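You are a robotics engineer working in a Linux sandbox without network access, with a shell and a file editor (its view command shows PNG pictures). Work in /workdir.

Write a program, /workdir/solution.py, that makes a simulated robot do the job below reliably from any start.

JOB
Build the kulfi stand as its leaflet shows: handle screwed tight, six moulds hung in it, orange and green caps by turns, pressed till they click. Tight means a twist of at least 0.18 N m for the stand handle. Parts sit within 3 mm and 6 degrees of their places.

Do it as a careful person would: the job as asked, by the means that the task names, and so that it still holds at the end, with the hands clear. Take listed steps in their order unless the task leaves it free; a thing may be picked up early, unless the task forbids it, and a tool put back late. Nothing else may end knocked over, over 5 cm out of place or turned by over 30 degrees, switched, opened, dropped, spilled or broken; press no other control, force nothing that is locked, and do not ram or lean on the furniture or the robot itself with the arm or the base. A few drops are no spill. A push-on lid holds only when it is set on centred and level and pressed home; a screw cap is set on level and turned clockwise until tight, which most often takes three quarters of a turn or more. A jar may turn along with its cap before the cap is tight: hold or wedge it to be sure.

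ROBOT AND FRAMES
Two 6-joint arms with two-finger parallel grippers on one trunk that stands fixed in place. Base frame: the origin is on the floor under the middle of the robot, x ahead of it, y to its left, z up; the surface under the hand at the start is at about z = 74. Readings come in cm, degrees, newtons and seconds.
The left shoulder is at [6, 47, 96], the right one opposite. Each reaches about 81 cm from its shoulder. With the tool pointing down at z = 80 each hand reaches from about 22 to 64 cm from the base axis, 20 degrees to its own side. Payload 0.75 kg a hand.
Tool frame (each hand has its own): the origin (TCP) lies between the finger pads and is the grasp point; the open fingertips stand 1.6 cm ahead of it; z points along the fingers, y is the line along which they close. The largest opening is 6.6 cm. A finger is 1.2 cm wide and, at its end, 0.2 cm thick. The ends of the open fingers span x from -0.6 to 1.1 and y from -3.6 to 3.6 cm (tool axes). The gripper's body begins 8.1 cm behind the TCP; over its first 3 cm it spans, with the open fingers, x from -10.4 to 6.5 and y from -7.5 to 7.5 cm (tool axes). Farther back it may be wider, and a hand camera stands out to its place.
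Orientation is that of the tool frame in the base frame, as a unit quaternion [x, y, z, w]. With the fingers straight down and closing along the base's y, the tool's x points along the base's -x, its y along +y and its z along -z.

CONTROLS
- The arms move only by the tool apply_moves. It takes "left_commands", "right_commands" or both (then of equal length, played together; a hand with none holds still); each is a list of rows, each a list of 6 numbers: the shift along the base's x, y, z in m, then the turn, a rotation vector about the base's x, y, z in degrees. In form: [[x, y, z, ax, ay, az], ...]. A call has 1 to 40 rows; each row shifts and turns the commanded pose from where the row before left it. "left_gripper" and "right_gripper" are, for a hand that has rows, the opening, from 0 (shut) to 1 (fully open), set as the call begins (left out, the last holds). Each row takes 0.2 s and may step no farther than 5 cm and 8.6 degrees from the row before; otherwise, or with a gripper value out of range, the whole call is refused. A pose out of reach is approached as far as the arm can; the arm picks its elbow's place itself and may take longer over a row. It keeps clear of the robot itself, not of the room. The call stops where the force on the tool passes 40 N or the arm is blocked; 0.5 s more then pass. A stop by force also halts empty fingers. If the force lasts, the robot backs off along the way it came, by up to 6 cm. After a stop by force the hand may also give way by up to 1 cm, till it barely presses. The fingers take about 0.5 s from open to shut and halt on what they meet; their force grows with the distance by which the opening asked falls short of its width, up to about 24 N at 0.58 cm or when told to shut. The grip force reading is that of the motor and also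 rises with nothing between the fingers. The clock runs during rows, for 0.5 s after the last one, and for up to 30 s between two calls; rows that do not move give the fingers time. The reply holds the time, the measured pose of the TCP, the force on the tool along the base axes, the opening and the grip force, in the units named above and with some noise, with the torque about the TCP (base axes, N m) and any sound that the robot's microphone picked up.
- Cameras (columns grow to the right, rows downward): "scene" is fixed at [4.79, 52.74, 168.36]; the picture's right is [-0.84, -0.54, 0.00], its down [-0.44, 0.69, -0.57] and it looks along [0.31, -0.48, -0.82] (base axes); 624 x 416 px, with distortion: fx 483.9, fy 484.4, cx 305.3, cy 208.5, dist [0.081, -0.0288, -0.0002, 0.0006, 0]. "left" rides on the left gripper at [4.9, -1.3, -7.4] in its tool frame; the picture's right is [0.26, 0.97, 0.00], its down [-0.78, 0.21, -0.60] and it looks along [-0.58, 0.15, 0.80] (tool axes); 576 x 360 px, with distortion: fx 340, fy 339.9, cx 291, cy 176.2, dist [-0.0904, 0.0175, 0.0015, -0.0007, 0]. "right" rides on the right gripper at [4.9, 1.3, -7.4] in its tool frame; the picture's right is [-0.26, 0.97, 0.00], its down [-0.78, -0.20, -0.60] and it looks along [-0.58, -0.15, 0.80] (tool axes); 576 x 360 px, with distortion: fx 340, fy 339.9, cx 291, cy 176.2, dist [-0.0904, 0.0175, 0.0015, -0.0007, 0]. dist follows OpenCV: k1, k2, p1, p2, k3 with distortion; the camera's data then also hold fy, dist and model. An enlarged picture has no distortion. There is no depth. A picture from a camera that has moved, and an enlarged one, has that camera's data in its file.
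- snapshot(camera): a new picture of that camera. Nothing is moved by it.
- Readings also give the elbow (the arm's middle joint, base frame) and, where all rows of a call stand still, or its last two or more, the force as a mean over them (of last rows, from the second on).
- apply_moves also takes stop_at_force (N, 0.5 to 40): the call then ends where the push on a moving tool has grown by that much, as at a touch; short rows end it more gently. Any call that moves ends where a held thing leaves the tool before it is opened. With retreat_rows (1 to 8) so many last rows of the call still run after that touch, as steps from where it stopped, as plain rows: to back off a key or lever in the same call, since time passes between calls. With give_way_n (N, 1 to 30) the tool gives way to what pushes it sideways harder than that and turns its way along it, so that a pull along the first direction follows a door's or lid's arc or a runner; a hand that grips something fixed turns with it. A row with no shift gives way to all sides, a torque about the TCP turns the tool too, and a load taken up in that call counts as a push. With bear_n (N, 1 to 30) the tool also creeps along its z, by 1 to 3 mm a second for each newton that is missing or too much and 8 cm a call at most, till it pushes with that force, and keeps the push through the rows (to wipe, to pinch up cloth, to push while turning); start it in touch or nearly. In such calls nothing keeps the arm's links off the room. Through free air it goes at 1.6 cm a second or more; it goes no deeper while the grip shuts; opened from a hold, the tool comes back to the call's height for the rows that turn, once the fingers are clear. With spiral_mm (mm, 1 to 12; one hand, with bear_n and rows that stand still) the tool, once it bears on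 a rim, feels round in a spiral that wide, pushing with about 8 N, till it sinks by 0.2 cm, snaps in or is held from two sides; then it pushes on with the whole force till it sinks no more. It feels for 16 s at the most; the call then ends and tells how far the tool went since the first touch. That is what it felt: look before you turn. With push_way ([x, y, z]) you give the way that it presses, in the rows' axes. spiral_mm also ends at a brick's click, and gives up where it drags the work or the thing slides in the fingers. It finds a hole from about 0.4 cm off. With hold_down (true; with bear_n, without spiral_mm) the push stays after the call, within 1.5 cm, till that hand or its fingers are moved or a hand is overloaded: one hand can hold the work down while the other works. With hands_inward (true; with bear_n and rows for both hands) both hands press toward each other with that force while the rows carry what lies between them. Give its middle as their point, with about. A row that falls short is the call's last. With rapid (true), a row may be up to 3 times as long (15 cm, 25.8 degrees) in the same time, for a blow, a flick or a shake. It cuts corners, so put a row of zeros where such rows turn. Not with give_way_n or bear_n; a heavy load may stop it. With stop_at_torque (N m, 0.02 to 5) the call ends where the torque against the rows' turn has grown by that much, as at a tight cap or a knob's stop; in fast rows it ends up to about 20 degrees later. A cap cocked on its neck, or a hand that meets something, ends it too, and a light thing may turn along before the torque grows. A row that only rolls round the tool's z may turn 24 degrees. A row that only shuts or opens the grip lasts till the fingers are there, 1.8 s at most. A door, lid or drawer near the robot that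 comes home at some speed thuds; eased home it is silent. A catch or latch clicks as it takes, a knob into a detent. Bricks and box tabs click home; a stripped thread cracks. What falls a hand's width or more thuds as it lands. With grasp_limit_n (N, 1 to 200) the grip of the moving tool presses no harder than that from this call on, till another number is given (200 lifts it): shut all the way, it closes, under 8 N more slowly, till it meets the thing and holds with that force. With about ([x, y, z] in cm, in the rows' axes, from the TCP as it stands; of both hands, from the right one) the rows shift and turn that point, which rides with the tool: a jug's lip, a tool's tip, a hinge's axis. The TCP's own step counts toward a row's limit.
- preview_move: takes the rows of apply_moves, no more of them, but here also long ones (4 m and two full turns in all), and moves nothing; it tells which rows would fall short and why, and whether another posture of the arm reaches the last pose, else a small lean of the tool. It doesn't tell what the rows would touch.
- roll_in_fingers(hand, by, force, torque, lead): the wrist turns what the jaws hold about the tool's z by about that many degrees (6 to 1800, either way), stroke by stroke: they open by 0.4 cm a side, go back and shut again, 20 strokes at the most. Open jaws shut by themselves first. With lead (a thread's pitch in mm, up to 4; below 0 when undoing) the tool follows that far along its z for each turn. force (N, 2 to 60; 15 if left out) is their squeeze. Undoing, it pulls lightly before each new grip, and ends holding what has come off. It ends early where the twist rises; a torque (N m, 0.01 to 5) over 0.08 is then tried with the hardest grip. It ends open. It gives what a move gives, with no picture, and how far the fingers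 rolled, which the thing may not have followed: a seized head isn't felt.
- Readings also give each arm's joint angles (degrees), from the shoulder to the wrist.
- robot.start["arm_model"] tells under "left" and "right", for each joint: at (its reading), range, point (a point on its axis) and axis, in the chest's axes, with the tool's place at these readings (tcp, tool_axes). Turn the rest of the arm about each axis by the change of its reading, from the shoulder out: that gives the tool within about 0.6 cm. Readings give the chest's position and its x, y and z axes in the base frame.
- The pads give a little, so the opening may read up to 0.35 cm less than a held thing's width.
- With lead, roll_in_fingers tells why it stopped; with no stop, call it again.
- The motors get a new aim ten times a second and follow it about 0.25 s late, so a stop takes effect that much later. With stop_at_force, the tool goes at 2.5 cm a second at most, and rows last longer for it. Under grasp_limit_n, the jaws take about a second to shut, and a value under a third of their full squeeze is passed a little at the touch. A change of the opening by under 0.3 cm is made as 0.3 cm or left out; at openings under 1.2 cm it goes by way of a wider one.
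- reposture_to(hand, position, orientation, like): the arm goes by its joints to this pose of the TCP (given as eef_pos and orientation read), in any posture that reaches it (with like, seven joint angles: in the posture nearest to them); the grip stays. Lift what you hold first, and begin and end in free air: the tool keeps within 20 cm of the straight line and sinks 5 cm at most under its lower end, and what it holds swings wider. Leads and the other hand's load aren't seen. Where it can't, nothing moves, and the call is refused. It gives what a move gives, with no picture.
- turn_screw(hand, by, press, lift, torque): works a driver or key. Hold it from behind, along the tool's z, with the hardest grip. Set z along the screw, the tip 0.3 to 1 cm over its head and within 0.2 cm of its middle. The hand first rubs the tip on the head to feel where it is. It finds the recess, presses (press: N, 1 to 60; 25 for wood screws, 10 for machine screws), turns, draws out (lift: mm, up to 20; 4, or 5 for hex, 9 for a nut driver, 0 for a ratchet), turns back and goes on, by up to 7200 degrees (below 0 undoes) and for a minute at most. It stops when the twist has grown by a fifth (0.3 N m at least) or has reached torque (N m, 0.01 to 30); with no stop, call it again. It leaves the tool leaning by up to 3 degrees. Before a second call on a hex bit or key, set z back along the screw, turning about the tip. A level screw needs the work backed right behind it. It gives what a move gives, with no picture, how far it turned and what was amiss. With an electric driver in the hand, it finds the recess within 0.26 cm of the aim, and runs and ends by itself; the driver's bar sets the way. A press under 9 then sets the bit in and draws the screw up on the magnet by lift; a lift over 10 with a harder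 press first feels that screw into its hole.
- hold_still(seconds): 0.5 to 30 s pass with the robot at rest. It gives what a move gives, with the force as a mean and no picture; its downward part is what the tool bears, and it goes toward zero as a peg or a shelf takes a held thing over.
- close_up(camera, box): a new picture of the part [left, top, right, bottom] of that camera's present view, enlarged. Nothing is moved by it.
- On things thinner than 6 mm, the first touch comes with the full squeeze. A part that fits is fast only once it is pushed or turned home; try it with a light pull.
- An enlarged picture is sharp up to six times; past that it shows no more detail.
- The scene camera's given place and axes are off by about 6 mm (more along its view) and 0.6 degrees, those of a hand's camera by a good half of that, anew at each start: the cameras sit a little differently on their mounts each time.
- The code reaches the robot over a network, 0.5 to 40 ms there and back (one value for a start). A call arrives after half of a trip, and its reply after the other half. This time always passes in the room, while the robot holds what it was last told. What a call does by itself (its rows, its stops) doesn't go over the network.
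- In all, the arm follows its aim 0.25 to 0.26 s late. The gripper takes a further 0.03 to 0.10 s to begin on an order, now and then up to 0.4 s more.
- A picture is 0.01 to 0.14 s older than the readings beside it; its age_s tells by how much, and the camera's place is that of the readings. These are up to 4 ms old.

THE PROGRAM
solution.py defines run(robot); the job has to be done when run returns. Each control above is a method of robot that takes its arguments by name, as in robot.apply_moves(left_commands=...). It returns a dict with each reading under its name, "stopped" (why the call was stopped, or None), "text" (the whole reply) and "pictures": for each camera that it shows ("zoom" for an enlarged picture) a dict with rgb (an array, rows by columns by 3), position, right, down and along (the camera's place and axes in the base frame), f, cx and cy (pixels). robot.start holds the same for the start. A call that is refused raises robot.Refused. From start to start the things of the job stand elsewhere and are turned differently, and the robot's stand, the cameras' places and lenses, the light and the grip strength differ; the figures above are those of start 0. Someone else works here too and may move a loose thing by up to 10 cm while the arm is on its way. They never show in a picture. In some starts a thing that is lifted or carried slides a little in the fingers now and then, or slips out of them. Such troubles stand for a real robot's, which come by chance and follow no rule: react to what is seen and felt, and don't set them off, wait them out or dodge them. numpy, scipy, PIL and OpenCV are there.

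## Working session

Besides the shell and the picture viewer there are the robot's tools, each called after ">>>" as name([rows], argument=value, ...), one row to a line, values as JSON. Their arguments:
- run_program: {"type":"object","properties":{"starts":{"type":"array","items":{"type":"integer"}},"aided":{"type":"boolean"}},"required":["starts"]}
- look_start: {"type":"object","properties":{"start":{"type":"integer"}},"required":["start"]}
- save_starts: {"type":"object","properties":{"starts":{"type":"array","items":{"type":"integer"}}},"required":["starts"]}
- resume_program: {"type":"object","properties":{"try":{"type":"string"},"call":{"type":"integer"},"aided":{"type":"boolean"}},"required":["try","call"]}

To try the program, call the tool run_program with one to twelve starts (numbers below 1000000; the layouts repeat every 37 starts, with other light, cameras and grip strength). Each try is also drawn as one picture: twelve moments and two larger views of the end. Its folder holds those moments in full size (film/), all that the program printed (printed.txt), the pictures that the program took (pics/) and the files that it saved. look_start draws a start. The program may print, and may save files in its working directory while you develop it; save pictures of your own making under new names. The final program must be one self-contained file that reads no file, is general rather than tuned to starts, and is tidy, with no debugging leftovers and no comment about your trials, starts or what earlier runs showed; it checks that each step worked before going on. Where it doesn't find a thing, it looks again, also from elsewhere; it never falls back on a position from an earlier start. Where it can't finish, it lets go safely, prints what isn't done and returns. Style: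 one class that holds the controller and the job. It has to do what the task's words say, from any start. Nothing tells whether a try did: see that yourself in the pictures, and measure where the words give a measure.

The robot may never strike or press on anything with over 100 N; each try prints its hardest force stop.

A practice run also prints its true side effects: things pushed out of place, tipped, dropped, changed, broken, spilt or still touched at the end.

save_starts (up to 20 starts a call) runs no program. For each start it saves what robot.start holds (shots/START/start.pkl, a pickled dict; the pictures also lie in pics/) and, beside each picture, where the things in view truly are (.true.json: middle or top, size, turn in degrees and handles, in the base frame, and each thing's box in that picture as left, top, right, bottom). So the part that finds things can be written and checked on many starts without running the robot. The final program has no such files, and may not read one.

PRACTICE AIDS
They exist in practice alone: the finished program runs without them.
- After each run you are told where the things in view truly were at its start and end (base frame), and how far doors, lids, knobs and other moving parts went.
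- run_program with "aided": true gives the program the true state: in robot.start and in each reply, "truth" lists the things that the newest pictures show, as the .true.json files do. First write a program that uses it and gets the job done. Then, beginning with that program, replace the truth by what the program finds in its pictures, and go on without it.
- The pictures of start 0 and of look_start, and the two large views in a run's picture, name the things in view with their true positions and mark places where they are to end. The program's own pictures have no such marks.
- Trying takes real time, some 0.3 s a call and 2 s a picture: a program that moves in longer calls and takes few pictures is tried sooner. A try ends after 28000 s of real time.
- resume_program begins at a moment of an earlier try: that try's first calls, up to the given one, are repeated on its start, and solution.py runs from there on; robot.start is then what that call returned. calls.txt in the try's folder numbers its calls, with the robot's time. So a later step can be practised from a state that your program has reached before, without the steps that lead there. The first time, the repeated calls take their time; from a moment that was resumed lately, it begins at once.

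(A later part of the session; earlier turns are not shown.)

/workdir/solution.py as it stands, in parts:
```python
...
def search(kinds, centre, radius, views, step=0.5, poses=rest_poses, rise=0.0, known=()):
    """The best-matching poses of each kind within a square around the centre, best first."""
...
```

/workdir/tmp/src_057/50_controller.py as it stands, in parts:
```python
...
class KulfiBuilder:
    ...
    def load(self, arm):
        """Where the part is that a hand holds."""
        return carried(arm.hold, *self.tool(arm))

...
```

```bash
cd /workdir && W=307 ./m 057 152 150 320 && cp tmp/a.png tmp/v152.png; W=307 ./m 057 153 150 290 && cp tmp/a.png tmp/v153.png; W=307 ./m 057 154 180 380 2 && cp tmp/a.png tmp/v154.png; W=307 ./m 058 164 770 900 && cp tmp/a.png tmp/v164.png
```

```text
27
36
15
24
```

View /workdir/tmp/v152.png

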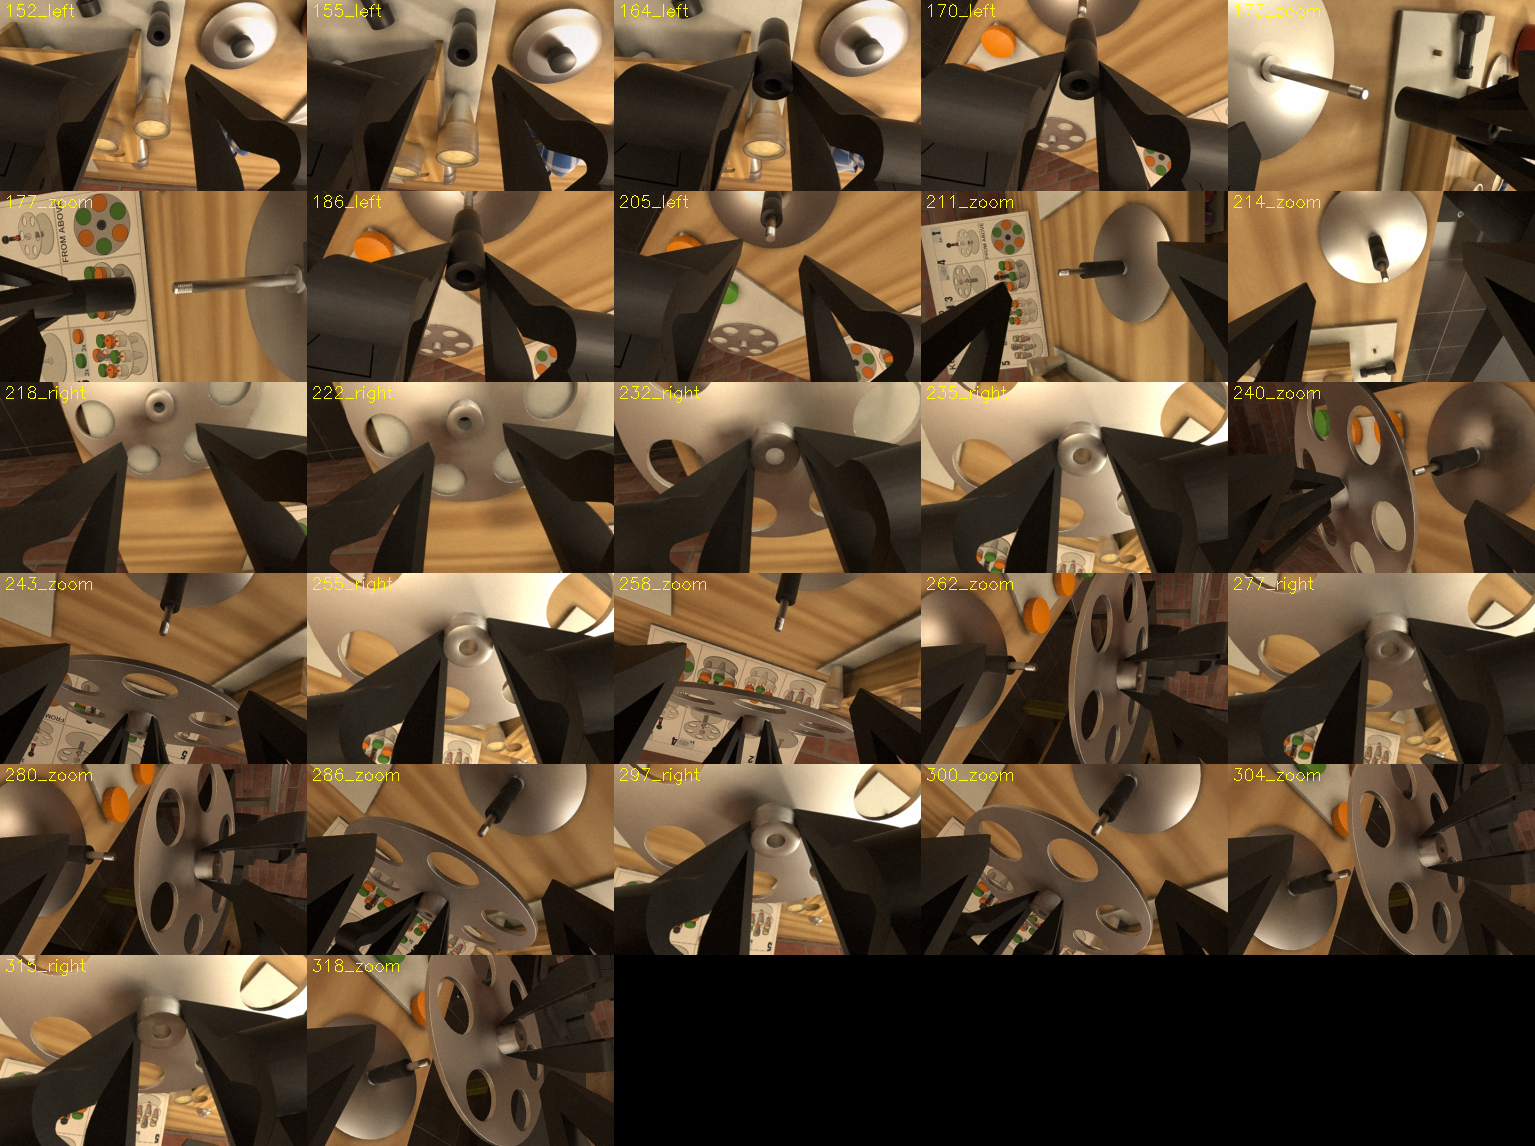

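View /workdir/tmp/v153.png

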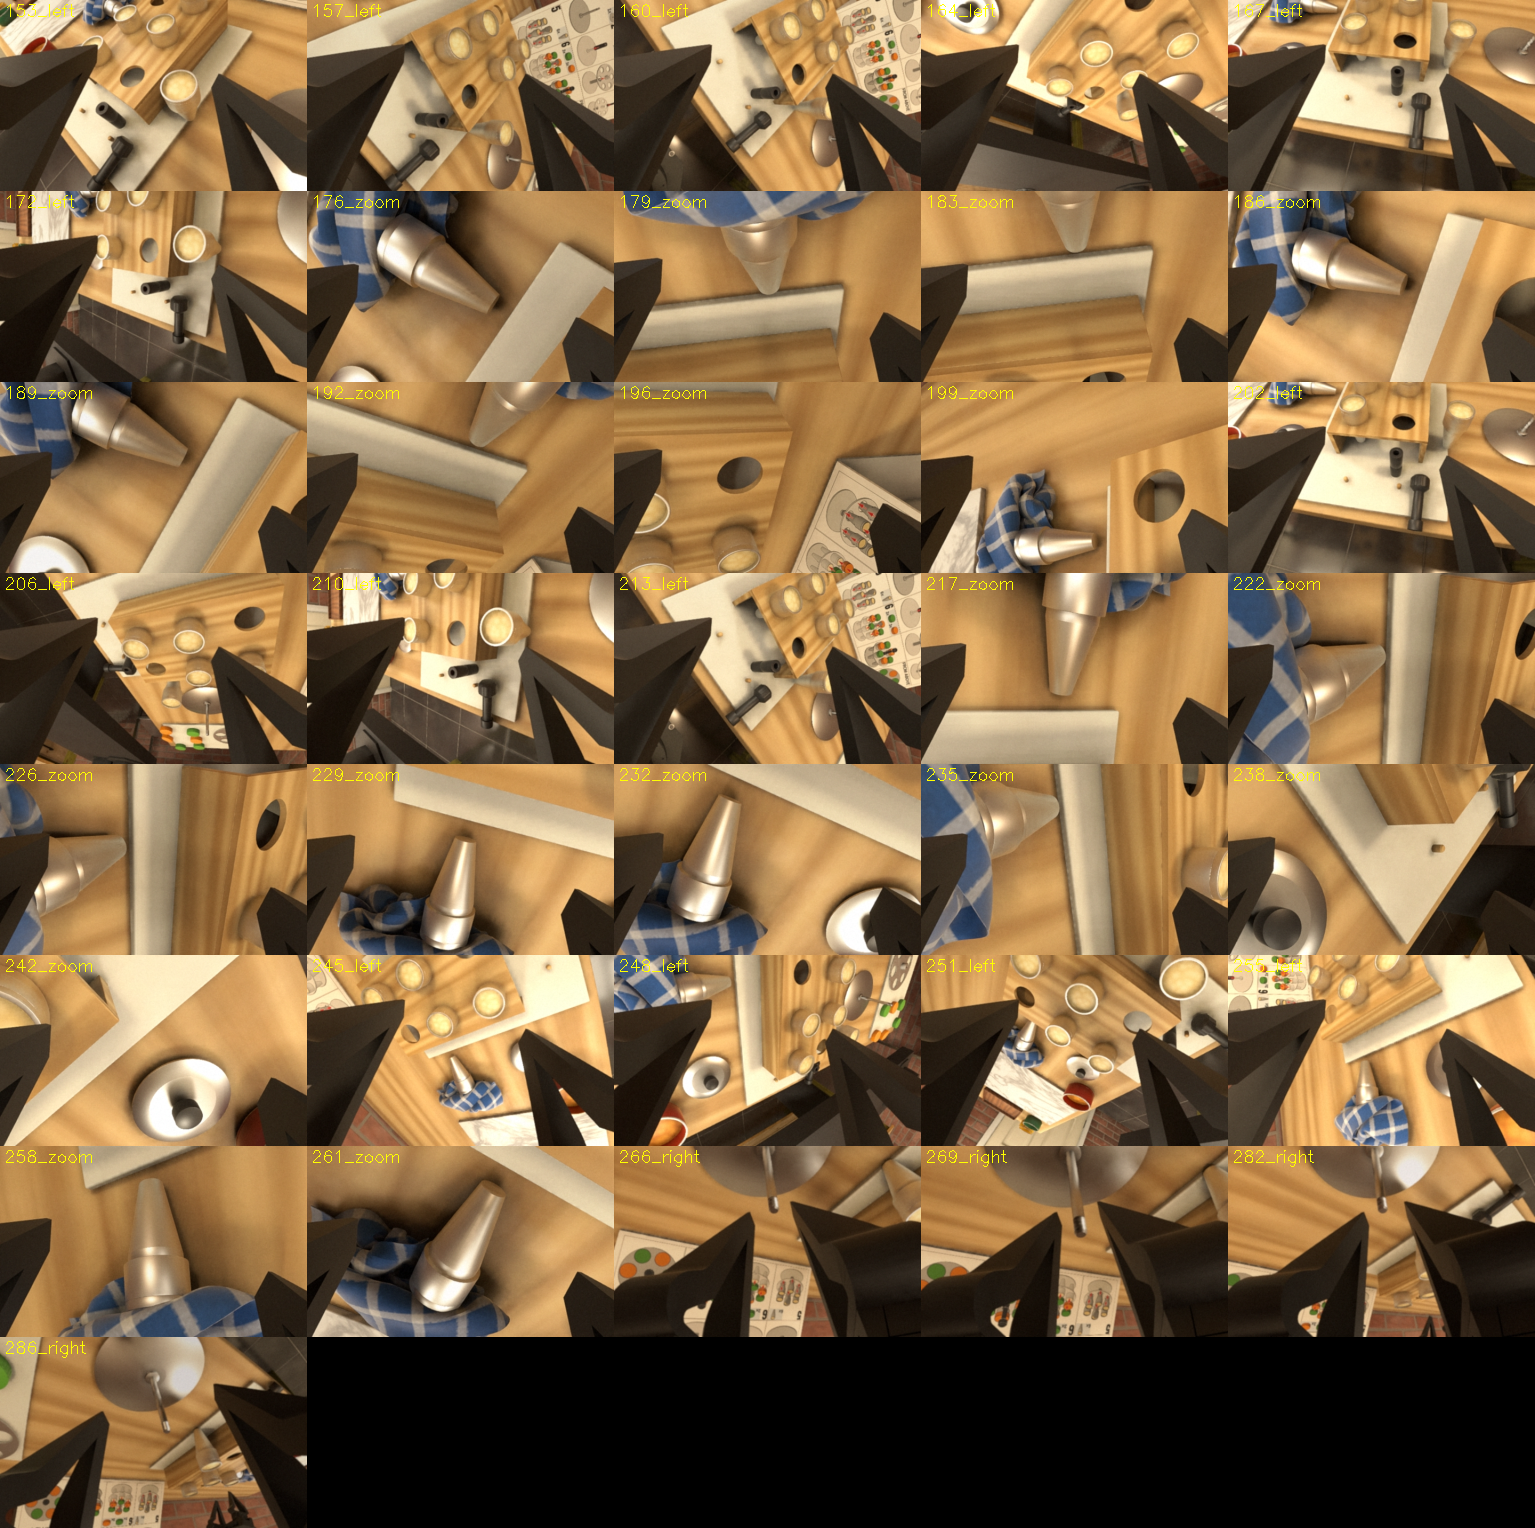

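View /workdir/tmp/v154.png

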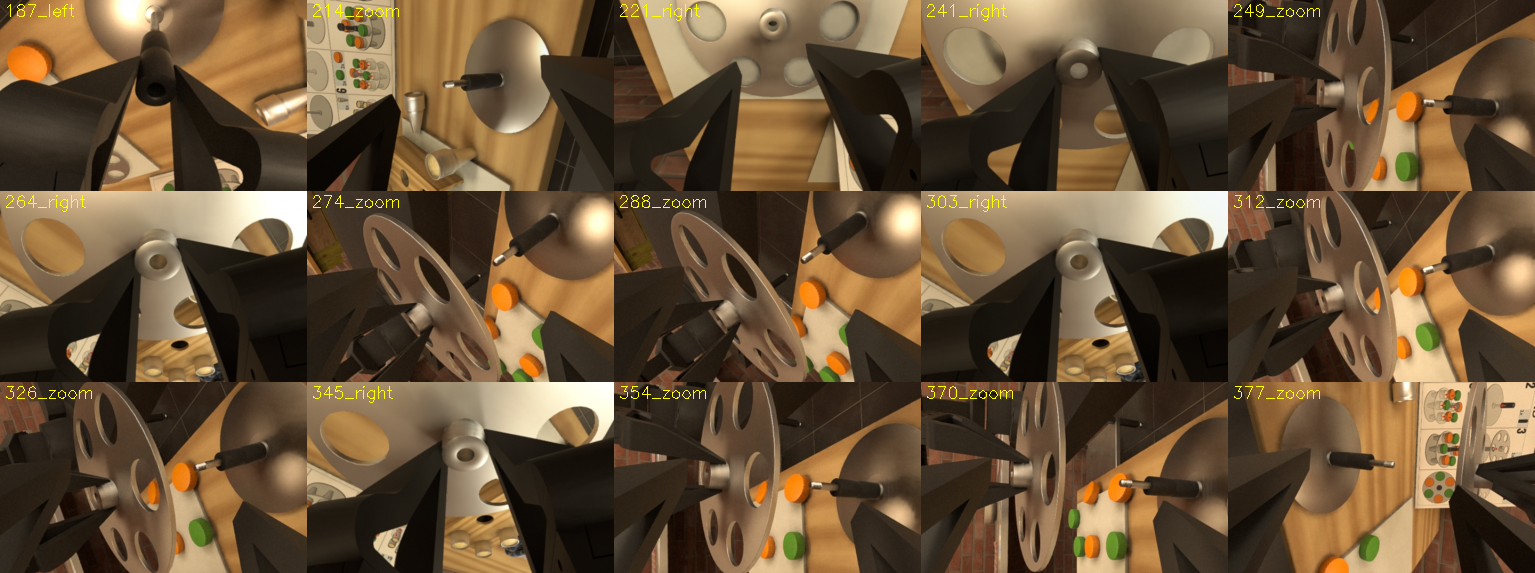

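View /workdir/tmp/v164.png

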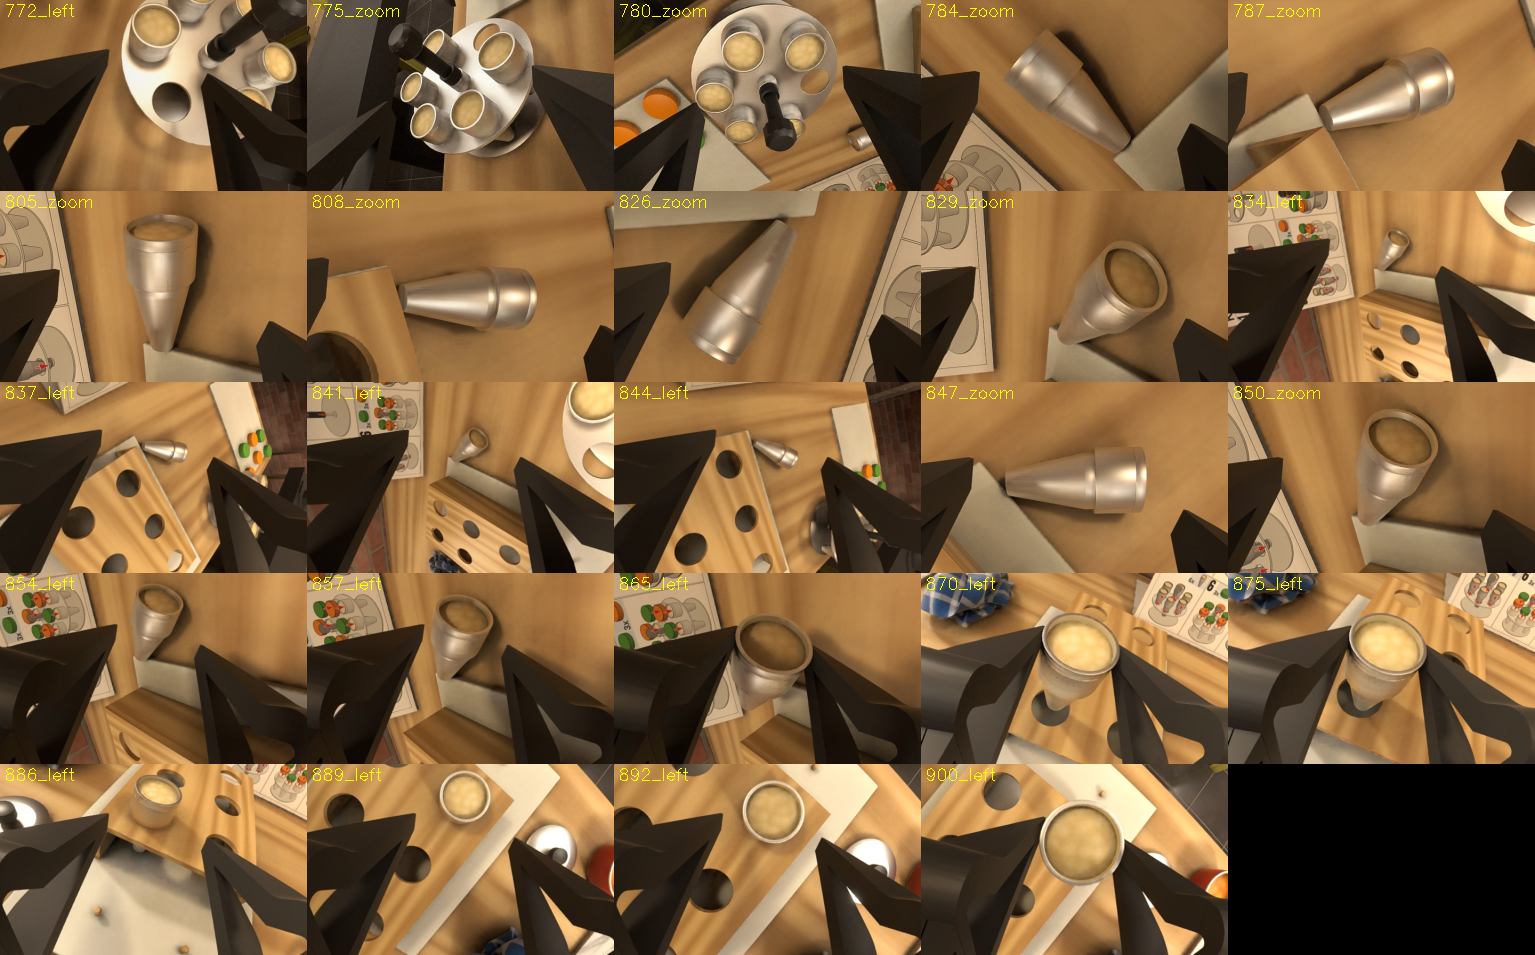

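```bash
cd /workdir && cat > dev/t61.py <<'E'
# whole pictures in quick succession from places far apart, after the survey = a search
import glob,json,os,numpy as np
for d in sorted(glob.glob('runs/057_start*')+glob.glob('runs/058_start*')):
    num=lambda f:int(os.path.basename(f).split('_')[0])
    V=[(num(f),json.load(open(f))) for f in sorted(glob.glob(d+'/pics/*.json'),key=num) if num(f)>112 and 'true' not in f and 'zoom' not in f]
    out=[]
    for (n,j),(m,k) in zip(V,V[1:]):
        p,q=np.array(j['position']),np.array(k['position'])
        g=[np.array(x['position'])+(74.8-x['position'][2])/x['along'][2]*np.array(x['along']) for x in (j,k)]
        if m-n<=7 and np.linalg.norm(p-q)>8 and min(np.linalg.norm(g[0]-p),np.linalg.norm(g[1]-q))>29:
            if out and n-out[-1][1]<=8: out[-1][1]=m; out[-1][2]+=1
            else: out.append([n,m,1])
    print(d[-3:],' '.join(f'{a}-{b}({c})' for a,b,c in out))
E
python3 dev/t61.py
```

```text
149 142-150(2) 322-342(6) 629-634(1) 677-681(1) 704-710(1) 723-726(1) 752-757(1) 795-800(1) 811-814(1)
150 159-192(7) 365-368(1) 682-685(1) 814-819(1) 830-833(1)
151 578-582(1) 603-608(1) 622-625(1) 647-652(1) 663-668(1) 690-696(1) 708-711(1)
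152 400-404(1) 879-882(1) 1094-1099(1)
153 149-172(5) 202-213(3) 245-255(3) 713-734(6) 758-761(1) 783-789(1) 800-803(1) 885-888(1)
154 945-949(1) 960-965(1) 1007-1010(1) 1032-1038(1) 1052-1055(1) 1077-1082(1) 1096-1099(1) 1124-1130(1) 1141-1144(1)
155 624-629(1) 667-673(1)
156 141-150(2) 701-706(1) 729-735(1) 748-751(1) 778-783(1) 794-798(1)
157 648-652(1)
158 135-148(3) 643-646(1) 673-676(1) 687-690(1) 750-753(1) 885-888(1)
159 147-157(2) 478-481(1) 492-496(1) 596-599(1)
160 161-167(1) 475-479(1) 501-507(1) 519-522(1) 614-617(1) 710-715(1)
161 139-143(1) 322-325(1) 565-570(1) 581-584(1) 667-670(1) 858-869(3) 899-908(3)
162 139-143(1) 568-571(1)
163 140-144(1) 251-257(1) 640-643(1) 665-670(1) 732-736(1) 1236-1239(1)
164 526-545(6) 614-617(1) 834-844(3)
```

```bash
cd /workdir && W=256 ./m 057 149 290 385 && cp tmp/a.png tmp/v1.png; W=256 ./m 057 150 135 215 && cp tmp/a.png tmp/v2.png; W=256 ./m 057 153 680 765 && cp tmp/a.png tmp/v3.png; W=256 ./m 058 161 825 935 && cp tmp/a.png tmp/v4.png;  W=256 ./m 058 164 495 580 && cp tmp/a.png tmp/v5.png; W=256 ./m 058 158 113 175 && cp tmp/a.png tmp/v6.png; python3 -c "
import cv2,numpy as np
f=lambda *a:np.vstack([np.vstack([cv2.imread(f'tmp/v{i}.png'),np.full((12,1536,3),255,np.uint8)]) for i in a])
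cv2.imwrite('tmp/va.png',f(1,2,3));cv2.imwrite('tmp/vb.png',f(4,5,6))"
```

```text
22
14
17
24
18
10
```

View /workdir/tmp/va.png

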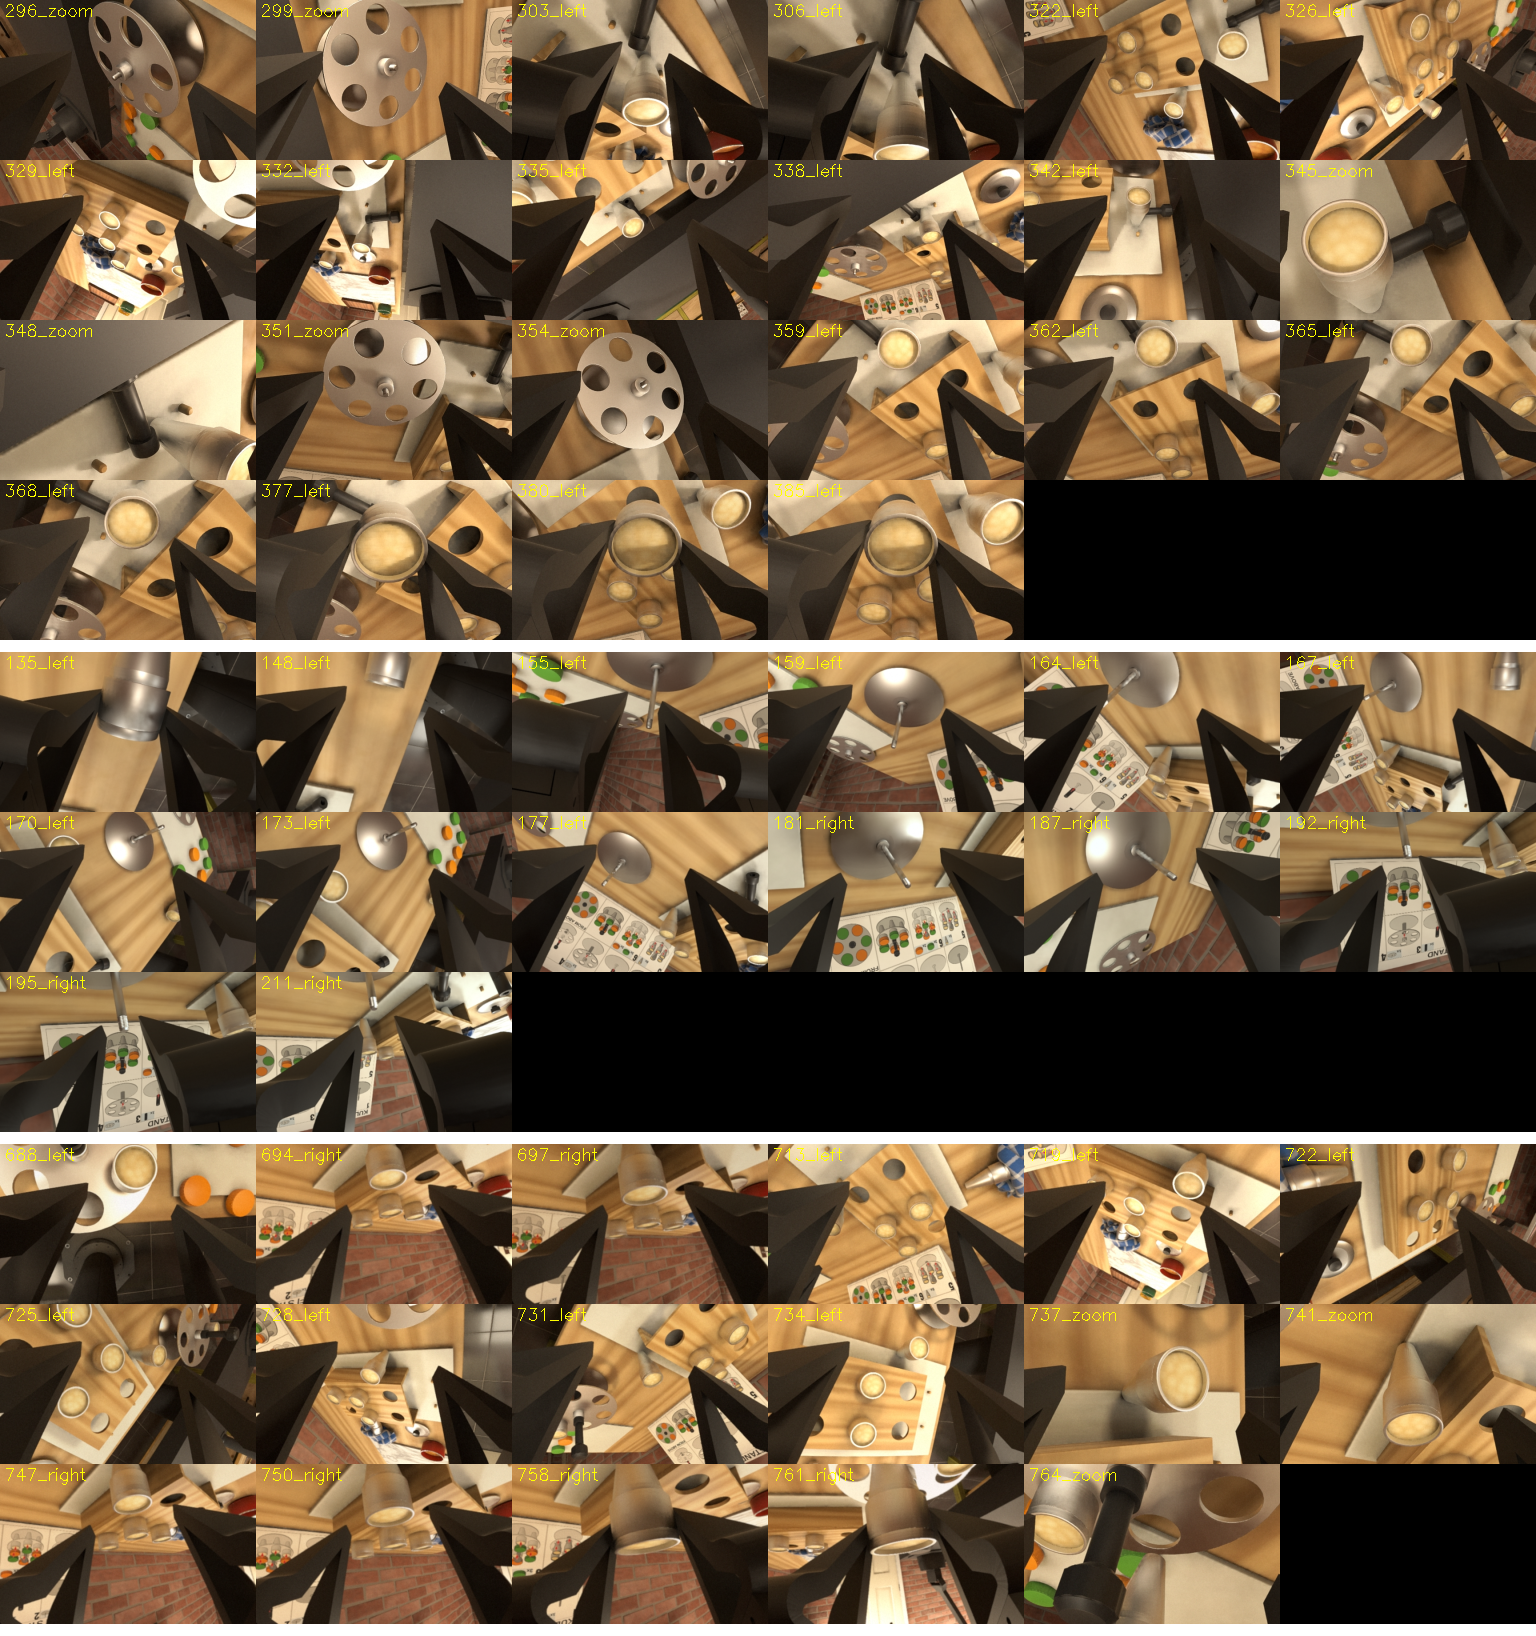

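View /workdir/tmp/vb.png

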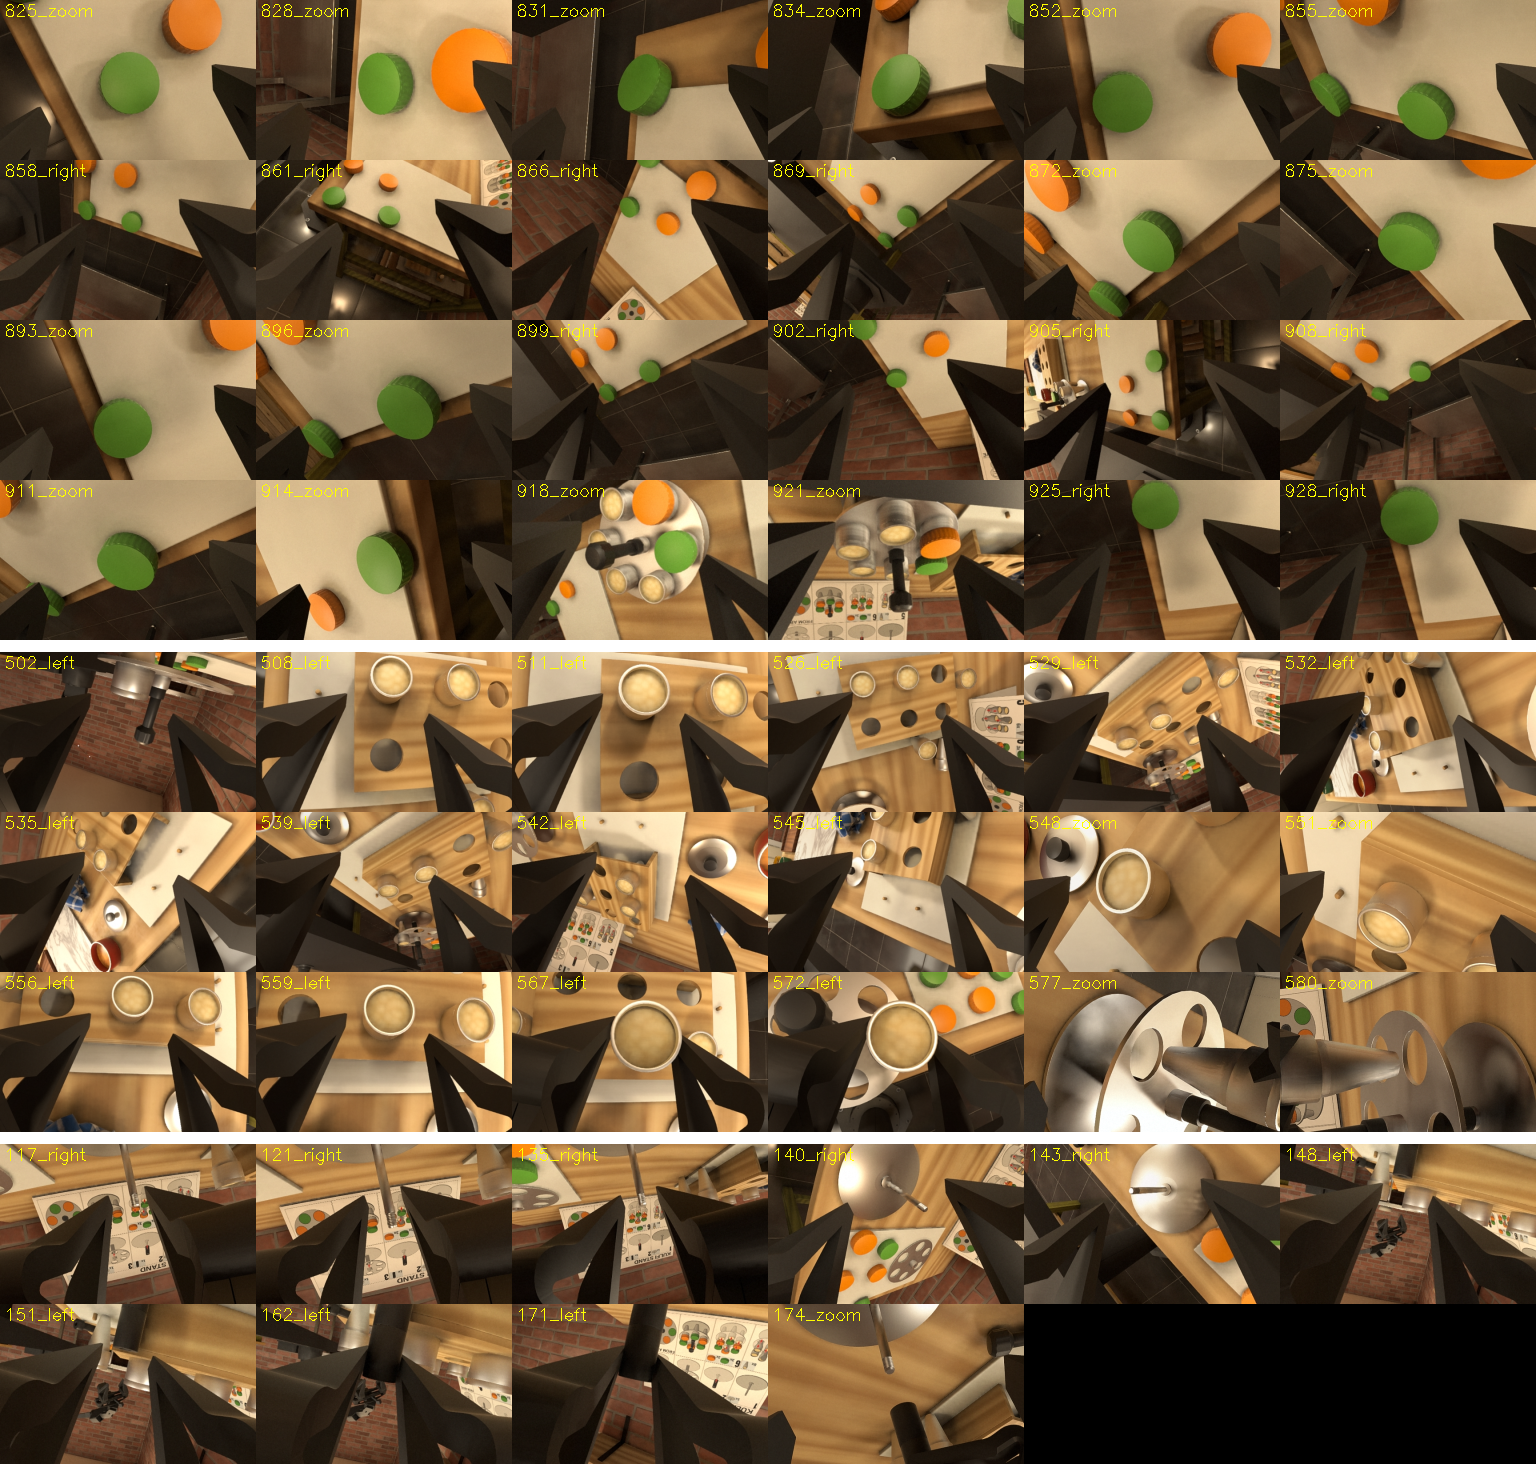

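```bash
cd /workdir; python3 - <<'E'
import re
s=open('solution.py').read()
for n in ['nudge','plan_nudge','free_sites','fetch','deliver','ground','plan_transfer','plan_clearing','on_table','table_tiles']:
    m=re.search(r'\n( *)def '+n+r'\(.*?(?=\n\n {0,4}(def|#) |\Z)',s,re.S)
    if m: print(m.group(0))
E
grep -n "table_edge" solution.py | cut -c1-160
```

```text
    def nudge(self, part):
        """Draws or rolls a part a little way under the tips of the shut fingers. False if that is of no use."""
        visit = self.plan_nudge(part)
        if not visit or not self.travel(visit.arm, visit.empty[-1]):
            return False
        arm, before = visit.arm, middle_of(part)
        self.set_grip(arm, 0)
        if self.settle_at(arm, visit.tcp - visit.frame[:, 2], visit.frame, tolerance=0.25):
            for shift in (0, visit.spot.way[-1]):
                self.glide(arm, visit.tcp + shift - 0.45 * UP, visit.frame, 0.3, settle=1, touching=True)
        self.withdraw(arm)
        self.confirm(part)
        return part.place == 'lost' or length(middle_of(part) - before) > 0.4

    def plan_nudge(self, part):
        """The best stroke of the fingertips that draws a lying part to where it has more room or is nearer, or None."""
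        skin, points, rolls = skin_of(part), self.obstacles(part), 45 < tilt_of(part) < 135
        if middle_of(part)[2] > BOARD_TOP + 2.6 or not (rolls or part.kind in CAPS):
            return None
        around = KDTree(points[:, :2])

        def drawback(shift):
            moved = skin + shift
            reach = min(length((middle_of(part) + shift - shoulder(arm.side))[:2]) for arm in self.arms)
            blocked = (((self.ground(moved) > moved[:, 2] + 0.5) & (self.ground(moved) > self.ground(skin))).sum() > 3
                       or moved[:, 0].min() < min(self.table_edge.origin[0] + 4, skin[:, 0].min()))
            return max(reach - 56, 0) - min(around.query(moved[:, :2])[0].min(), 7) + 9 * blocked

        spots = []
        for (height, _, _), azimuth in product(GRIPS[part.kind] + LAST_GRIPS[part.kind][1:3] * int(rolls),
                                               range(0, 360, 90 if rolls else 30)):
            way, touch = heading(azimuth + bearing(part.frame[:, 2])), point_on(part, height)
            touch[2] = skin[length((skin - touch)[:, :2]) < (0.9 if rolls else 2), 2].max()
            gain = drawback(0 * way) - drawback(2 * way)
            if gain > 0.3:
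                spots.append(thing('fingertip', touch + (-0.7 if rolls else 1.3) * way, np.eye(3), cost=8 - 3 * gain,
                                   way=np.outer([1.5, 3], way), misses=part.misses))
        visits = [visit for arm in self.arms for hold in fingertip_holds() for visit in self.visits(arm, hold, spots)]
        return self.best_visit(sorted(visits, key=lambda visit: visit.cost), np.r_[points, skin - 0.8 * UP])

    def free_sites(self, radius, points):
        """Level places on the table that are clear of the points within a radius, and how much more room each has."""
        edge = self.table_edge
        sites = box(np.arange(radius + 0.7, 42, 1.0), np.arange(-45, 46, 1.0), (0,)) @ edge.frame.T + edge.origin
        rims = self.ground(sites[:, None] + (radius + 0.2) * heading(np.arange(0, 360, 15.0)))
        sites[:, 2] = rims[:, 0]
        sites = sites[(np.ptp(rims, axis=1) == 0) & ((sites - self.rack.origin) @ self.rack.frame[:, 1] < BOARD[1])
                      & ((sites - self.cap_board.origin) @ self.cap_board.frame[:, 1] > -BOARD[1])]
        spare = KDTree(points[:, :2]).query(sites[:, :2])[0] - radius
        return sites[spare > 0.4], spare[spare > 0.4]

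    def fetch(self, parts, goals):
        """Gets one of the parts into a hand, held so that it can be put at a goal. Gives that arm, or None."""
        for attempt in range(9):
            for arm in self.arms:
                if any(arm.held is part for part in parts) and arm.sure and self.plan_placing(arm, goals):
                    return arm
            self.free_hands()
            found = [part for part in parts if self.locate(part)]
            plan = self.plan_move(found, goals) or (self.plan_clearing(found, goals) if self.failures else None)
            unchecked = [part for part in found if part.place == 'loose']
            if plan is None and self.failures and unchecked and not attempt:
                for part in unchecked:
                    self.confirm(part)
            elif plan is None:
                if not (self.failures and self.make_room(found, goals)):
                    return None
            elif not self.take(plan.part, plan.take):
                plan.part.misses += 1
            elif any(plan.put.spot is goal for goal in goals):
                return plan.take.arm
            else:
                self.set_down(plan.take.arm, [plan.put.spot])
        return None

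    def deliver(self, parts, goals):
        """Takes one of the parts and brings it to above one of the goals. Gives that visit, or None."""
        arm = self.fetch(parts, goals)
        visit = arm and self.bring(arm, goals)
        return visit if visit and arm.sure else None

    def ground(self, points):
        """Height of the table or board under points."""
        return np.where(over_board(self.rack, points) | over_board(self.cap_board, points), BOARD_TOP, TABLE)

    def plan_transfer(self, part, goals, limit, stops=()):
        """The first transfer in the cheapest chain that takes a part to a goal, by way of stops if need be; or None.

        The cost of a visit is worked out only when the chain that looks best so far has that visit in it.
        """
        grasps = [(arm, hold, cost / 2) for arm in self.arms for hold, cost in holds_for(part.kind, self.is_stuck())]
        places, points, known = [self.spots_of(part), goals, *([stop] for stop in stops)], self.obstacles(part), {}
        fixed = np.add.outer([0, 0] + [DETOUR_COST / 2] * len(stops), [cost for _, _, cost in grasps])
        costs = fixed + np.c_[[0.2, 0.2] + [0.8] * len(stops)]
        while True:
            cost, chain = cheapest_chain(costs)
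            if cost >= limit:
                return None
            link = next((link for link in [chain[0], *chain[::-1]] if link not in known), None)
            if link is None:
                return Record(part=part, take=known[chain[0]], put=known[chain[1]], cost=cost, direct=len(chain) == 2)
            known[link] = self.best_visit(self.visits(*grasps[link[1]][:2], places[link[0]]), points)
            costs[link] = fixed[link] + known[link].cost if known[link] else np.inf

    def plan_clearing(self, parts, goals):
        """The move of a loose neighbour that is in the way of taking one of the parts, or None."""
        everything, square = self.parts, box(range(-9, 10, 3), range(-9, 10, 3), (0,))
        for part in parts:
            skin = KDTree(skin_of(part))
            near = sorted((other for other in self.others(part)[1:] if other.place != 'fitted' and other.kind != 'foot'
                           and length(middle_of(other) - middle_of(part)) < 22),
                          key=lambda other: skin.query(skin_of(other))[0].min())[:4]
            for count, other in enumerate(near, 1):
                self.parts = [each for each in everything if not any(each is gone for gone in near[:count])]
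                helps = self.plan_move([part], goals)
                self.parts = everything
                if helps:
                    area = np.r_[middle_of(part) + square, middle_of(other) + square / 3]
                    return self.plan_transfer(other, self.parking_spots(other, area), MOST_COST[True])
        return None

    def table_tiles(self):
        front = self.table_edge.origin[0]
        return box(front + np.array([7, 23, 39]), self.rack.origin[1] + np.arange(22, -80, -16), (0,))
977:        self.rack = self.cap_board = self.table_edge = None
1157:        self.table_edge = self.find_fixture('table edge', between - (BOARD[0] + 8) * X, 5)
1158:        self.table_edge.origin[2] = TABLE
1240:        if lowest < TABLE - 0.6 or (middle_of(found) - self.table_edge.origin) @ self.table_edge.frame[:, 0] < -0.5:
1334:        front = self.table_edge.origin[0]
1401:        inside = min((middle_of(load) - self.table_edge.origin) @ self.table_edge.frame[:, 0],
1545:        edge = self.table_edge
1565:        cost = 0.1 * np.maximum(3 - spare, 0) ** 2 + 0.2 * np.maximum(self.table_edge.origin[0] + 10 - sites[:, 0], 0)
1614:                       or moved[:, 0].min() < min(self.table_edge.origin[0] + 4, skin[:, 0].min()))
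2206:        handover = np.maximum(14 - length(sites[:, :2] - [self.table_edge.origin[0] + 3.5, 0]), 0) * (right > 56)
```

```bash
cd /workdir && python3 - <<'E'
import re
s=open('solution.py').read()
for n in ['make_room','plan_move','is_stuck','best_visit','visits','plan_placing','parking_spots','appraise','rate_visit']:
    m=re.search(r'\n( *)def '+n+r'\(.*?(?=\n\n {0,4}(def|#) |\Z)',s,re.S)
    if m: print(m.group(0))
E
sed -n 1392,1410p solution.py; cat s; W=256 ./m 058 161 770 826 && cp tmp/a.png tmp/v1.png; W=256 ./m 058 161 925 1010 && cp tmp/a.png tmp/v2.png; python3 -c "
import cv2,numpy as np
f=lambda *a:np.vstack([np.vstack([cv2.imread(f'tmp/v{i}.png'),np.full((12,1536,3),255,np.uint8)]) for i in a])
cv2.imwrite('tmp/va.png',f(1,2))"; ./k 058 161 805 930
```

```text
    def make_room(self, parts, goals):
        """Nudges one of the parts, or else draws the mould board away from it. False if neither is of use."""
        if any(self.nudge(part) for part in parts):
            return True
        place = self.plan_pull(parts, goals) if self.is_stuck() else None
        return place is not None and self.slide_rack(place)

    def plan_move(self, parts, goals):
        """The cheapest transfer of one of the parts to a goal, or else to a spot from which it gets there; or None."""
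        best, limit = None, MOST_COST[self.is_stuck()]
        for detours, part in product((False, True), parts):
            if detours and (limit < DETOUR_COST + 2 or (best and not best.direct)):
                break
            best = self.plan_transfer(part, goals, limit, self.parking_spots(part) if detours else ()) or best
            limit = best.cost if best else limit
        return best

    def is_stuck(self):
        """Whether it is time for tight and unusual grasps."""
        return self.failures > 1

    def best_visit(self, visits, points, limit=np.inf):
        """The visit that is cheapest once its tightness is counted, with the opening that suits it; or None."""
        best, least = None, LEAST_ROOM[self.is_stuck()]
        for visit in visits:
            if visit.cost >= limit:
                break
            arm, width = visit.arm, width_of(visit.hold)
            if base_room(arm.side, visit.empty[0] - joint_play(visit.empty[0], -getattr(visit.spot, 'push', 0))[0]) < 0:
                continue
            near = points[length(points - visit.tcp) < 45]
            for spare in (1.6, 1.1, 0.7):
                room = self.hand_room(arm, visit.empty[0], width + spare, near)
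                for q in visit.empty[1:] if room > least else ():
                    room = min(room, self.hand_room(arm, q, width + spare, near))
                for q in visit.laden if room > least else ():
                    room = min(room, self.hand_room(arm, q, width, near))
                cost = visit.cost + max(2.4 - 4 * room, 0) ** 2 + 0.3 * (1.6 - spare)
                if room > least and cost < limit:
                    best, limit = changed(visit, cost=cost, opening=width + spare), cost
                if room > spare / 2 - 0.35 or room < -0.85:
                    break
        return best

    def visits(self, arm, hold, spots):
        """The ways to have a held thing at one of the spots that the joints allow, cheapest first.

        Each has the postures on the way in with open fingers, and those on the way out with the thing.
        """
        found = []
        for spot in spots:
            tcps, tools = tool_for(hold, spot.origin, spot.frame @ spin(2, np.arange(0, 360, 15.0)))
            places = np.concatenate([tcps[:, None] - BACK[:, None] * tools[:, None, :, 2], tcps[:, None] + spot.way], 1)
            qs = self.joints_for(arm, places, tools[:, None])
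            spare = joint_room(qs).min(1)
            cost = (0.008 * angle_between(tools[:, :, 2], -UP) + 4 * tools[:, 2, 1] ** 2
                    + np.maximum(2 - spare / 7, 0) ** 2 + 0.001 * length(qs[:, 0] - HOME) + getattr(spot, 'cost', 0)
                    + getattr(spot, 'misses', 0) * self.chance.exponential(1.5, len(qs)))
            found += [Record(arm=arm, hold=hold, spot=spot, cost=cost[k], tcp=tcps[k], frame=tools[k],
                             empty=qs[k, :len(BACK)], laden=qs[k, len(BACK):])
                      for k in np.flatnonzero((spare > 1) & (np.ptp(qs, axis=1).max(1) < 90))]
        return sorted(found, key=lambda visit: visit.cost)

    def plan_placing(self, arm, goals):
        """The best way to put the held part at one of the goals, or a little above it if the fingers need that."""
        for rise in (0, 0.3, 0.6):
            spots = [changed(goal, origin=goal.origin + rise * UP) for goal in goals]
            visit = self.best_visit(self.visits(arm, arm.hold, spots), self.obstacles())
            if visit:
                return visit
        return None

    def parking_spots(self, part, area=()):
        """Spots away from an area where a part may be put down, to be taken anew with another grasp or hand.

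        A cap is stood on its rim only to turn it over.
        """
        lying = part.kind in LYING_TILTS and (part.kind not in CAPS or tilt_of(part) > 100)
        radius = max(part.shape.height / 2 + 1 if lying else 0, part.shape.profile[:, 0].max() + 0.3)
        frames = [] if part.kind == 'mould' else [np.eye(3)]
        frames += list(spin(2, np.arange(0, 360, 45.0)) @ spin(1, LYING_TILTS[part.kind])) if lying else []
        sites, spare = self.free_sites(radius, np.array([*self.obstacles(part), *area]))
        left, right = (length((sites - shoulder(arm.side))[:, :2]) for arm in self.arms)
        cost = 0.1 * np.maximum(3 - spare, 0) ** 2 + 0.2 * np.maximum(self.table_edge.origin[0] + 10 - sites[:, 0], 0)
        spots = self.hole_spots(hole for hole in self.free_holes(part)
                                if part.kind == 'mould' and all(length((hole - point)[:2]) > 2.5 for point in area))
        for reach in [np.maximum(left, right), left, right][:len(sites)] * (2 if lying else 5):
            best = (cost + 0.1 * np.maximum(reach - 45, 0) + 0.5 * np.maximum(reach - 60, 0)).argmin()
            for frame in frames:
                offset = part.shape.height / 2 * frame[:, 2] * [1, 1, 0] + (part.shape.skin @ frame[2]).min() * UP
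                spots.append(thing(part.kind, sites[best] - offset, frame, way=np.outer([1, 4], UP)))
            cost = cost + 5 * (length(sites - sites[best]) < (8 if lying else 4))
        return spots
                   self.room([FOREARM_BODY], elbow, forearm, points[points[:, 2] > wrist[2] - 8]) - 0.5,
                   base_room(arm.side, q))

    def travel_room(self, arm, q, points):
        """The least room of the hand and what it holds; a load away from the table counts as having none."""
        room = self.hand_room(arm, q, arm.gap, points)
        if arm.held is None:
            return room
        load = carried(arm.hold, *self.tool(arm, q))
        inside = min((middle_of(load) - self.table_edge.origin) @ self.table_edge.frame[:, 0],
                     (middle_of(load) - self.cap_board.origin) @ self.cap_board.frame[:, 1] + BOARD[1] + 3)
        return min(room, inside, self.room(load.shape.bodies, load.origin, load.frame, points, 4.5))

    def route(self, arm, goal, margin):
        """The shortest chain of joint postures to the goal that keeps a margin, or None."""
        points = self.surroundings(arm)
        ends = np.array([arm.q, goal])
        tcps, frames = self.tool(arm, ends)
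        inward = unit((shoulder(arm.side) - tcps) * [1, 1, 0])
#!/bin/bash
# s SEED START...: offline dry runs, two at a time
cd /workdir/dev; export OMP_NUM_THREADS=1 OPENBLAS_NUM_THREADS=1; seed=$1; shift
printf '%s\n' "$@" | xargs -P2 -I{} sh -c "python3 sim.py $seed {} 2>&1 | tail -${N:-3}"
9
13

[764] 812_right a5.0 a1.4 
[769] 817_zoom a4.6 
[772] 820_zoom a2.5 a0.9 
[776] 825_zoom a3.1 
[779] 828_zoom a1.7 
[782] 831_zoom a4.3 
[785] 834_zoom a4.4 a1.3 a2.2 a2.0 a2.9 a1.3 a1.6 a1.3 a1.6 
[802] 852_zoom a3.9 
[805] 855_zoom a2.0 
[808] 858_right a3.1 
[811] 861_right a4.8 a5.1 
[816] 866_right a6.0 
[819] 869_right a1.8 
[822] 872_zoom a4.2 
[825] 875_zoom a4.0 a1.1 a2.2 a2.0 a2.9 a1.4 a1.6 a1.8 a1.5 
[842] 893_zoom a4.3 
[845] 896_zoom a1.9 
[848] 899_right a4.1 
[851] 902_right a6.3 
[854] 905_right a3.6 
[857] 908_right a1.9 
[860] 911_zoom a3.5 
[863] 914_zoom a3.4 
[866] 918_zoom a3.9 
[869] 921_zoom a6.8 a0.7 
[873] 925_right a1.6 
[876] 928_right a1.2 a1.0 a1.8 a1.6 a2.1 
```

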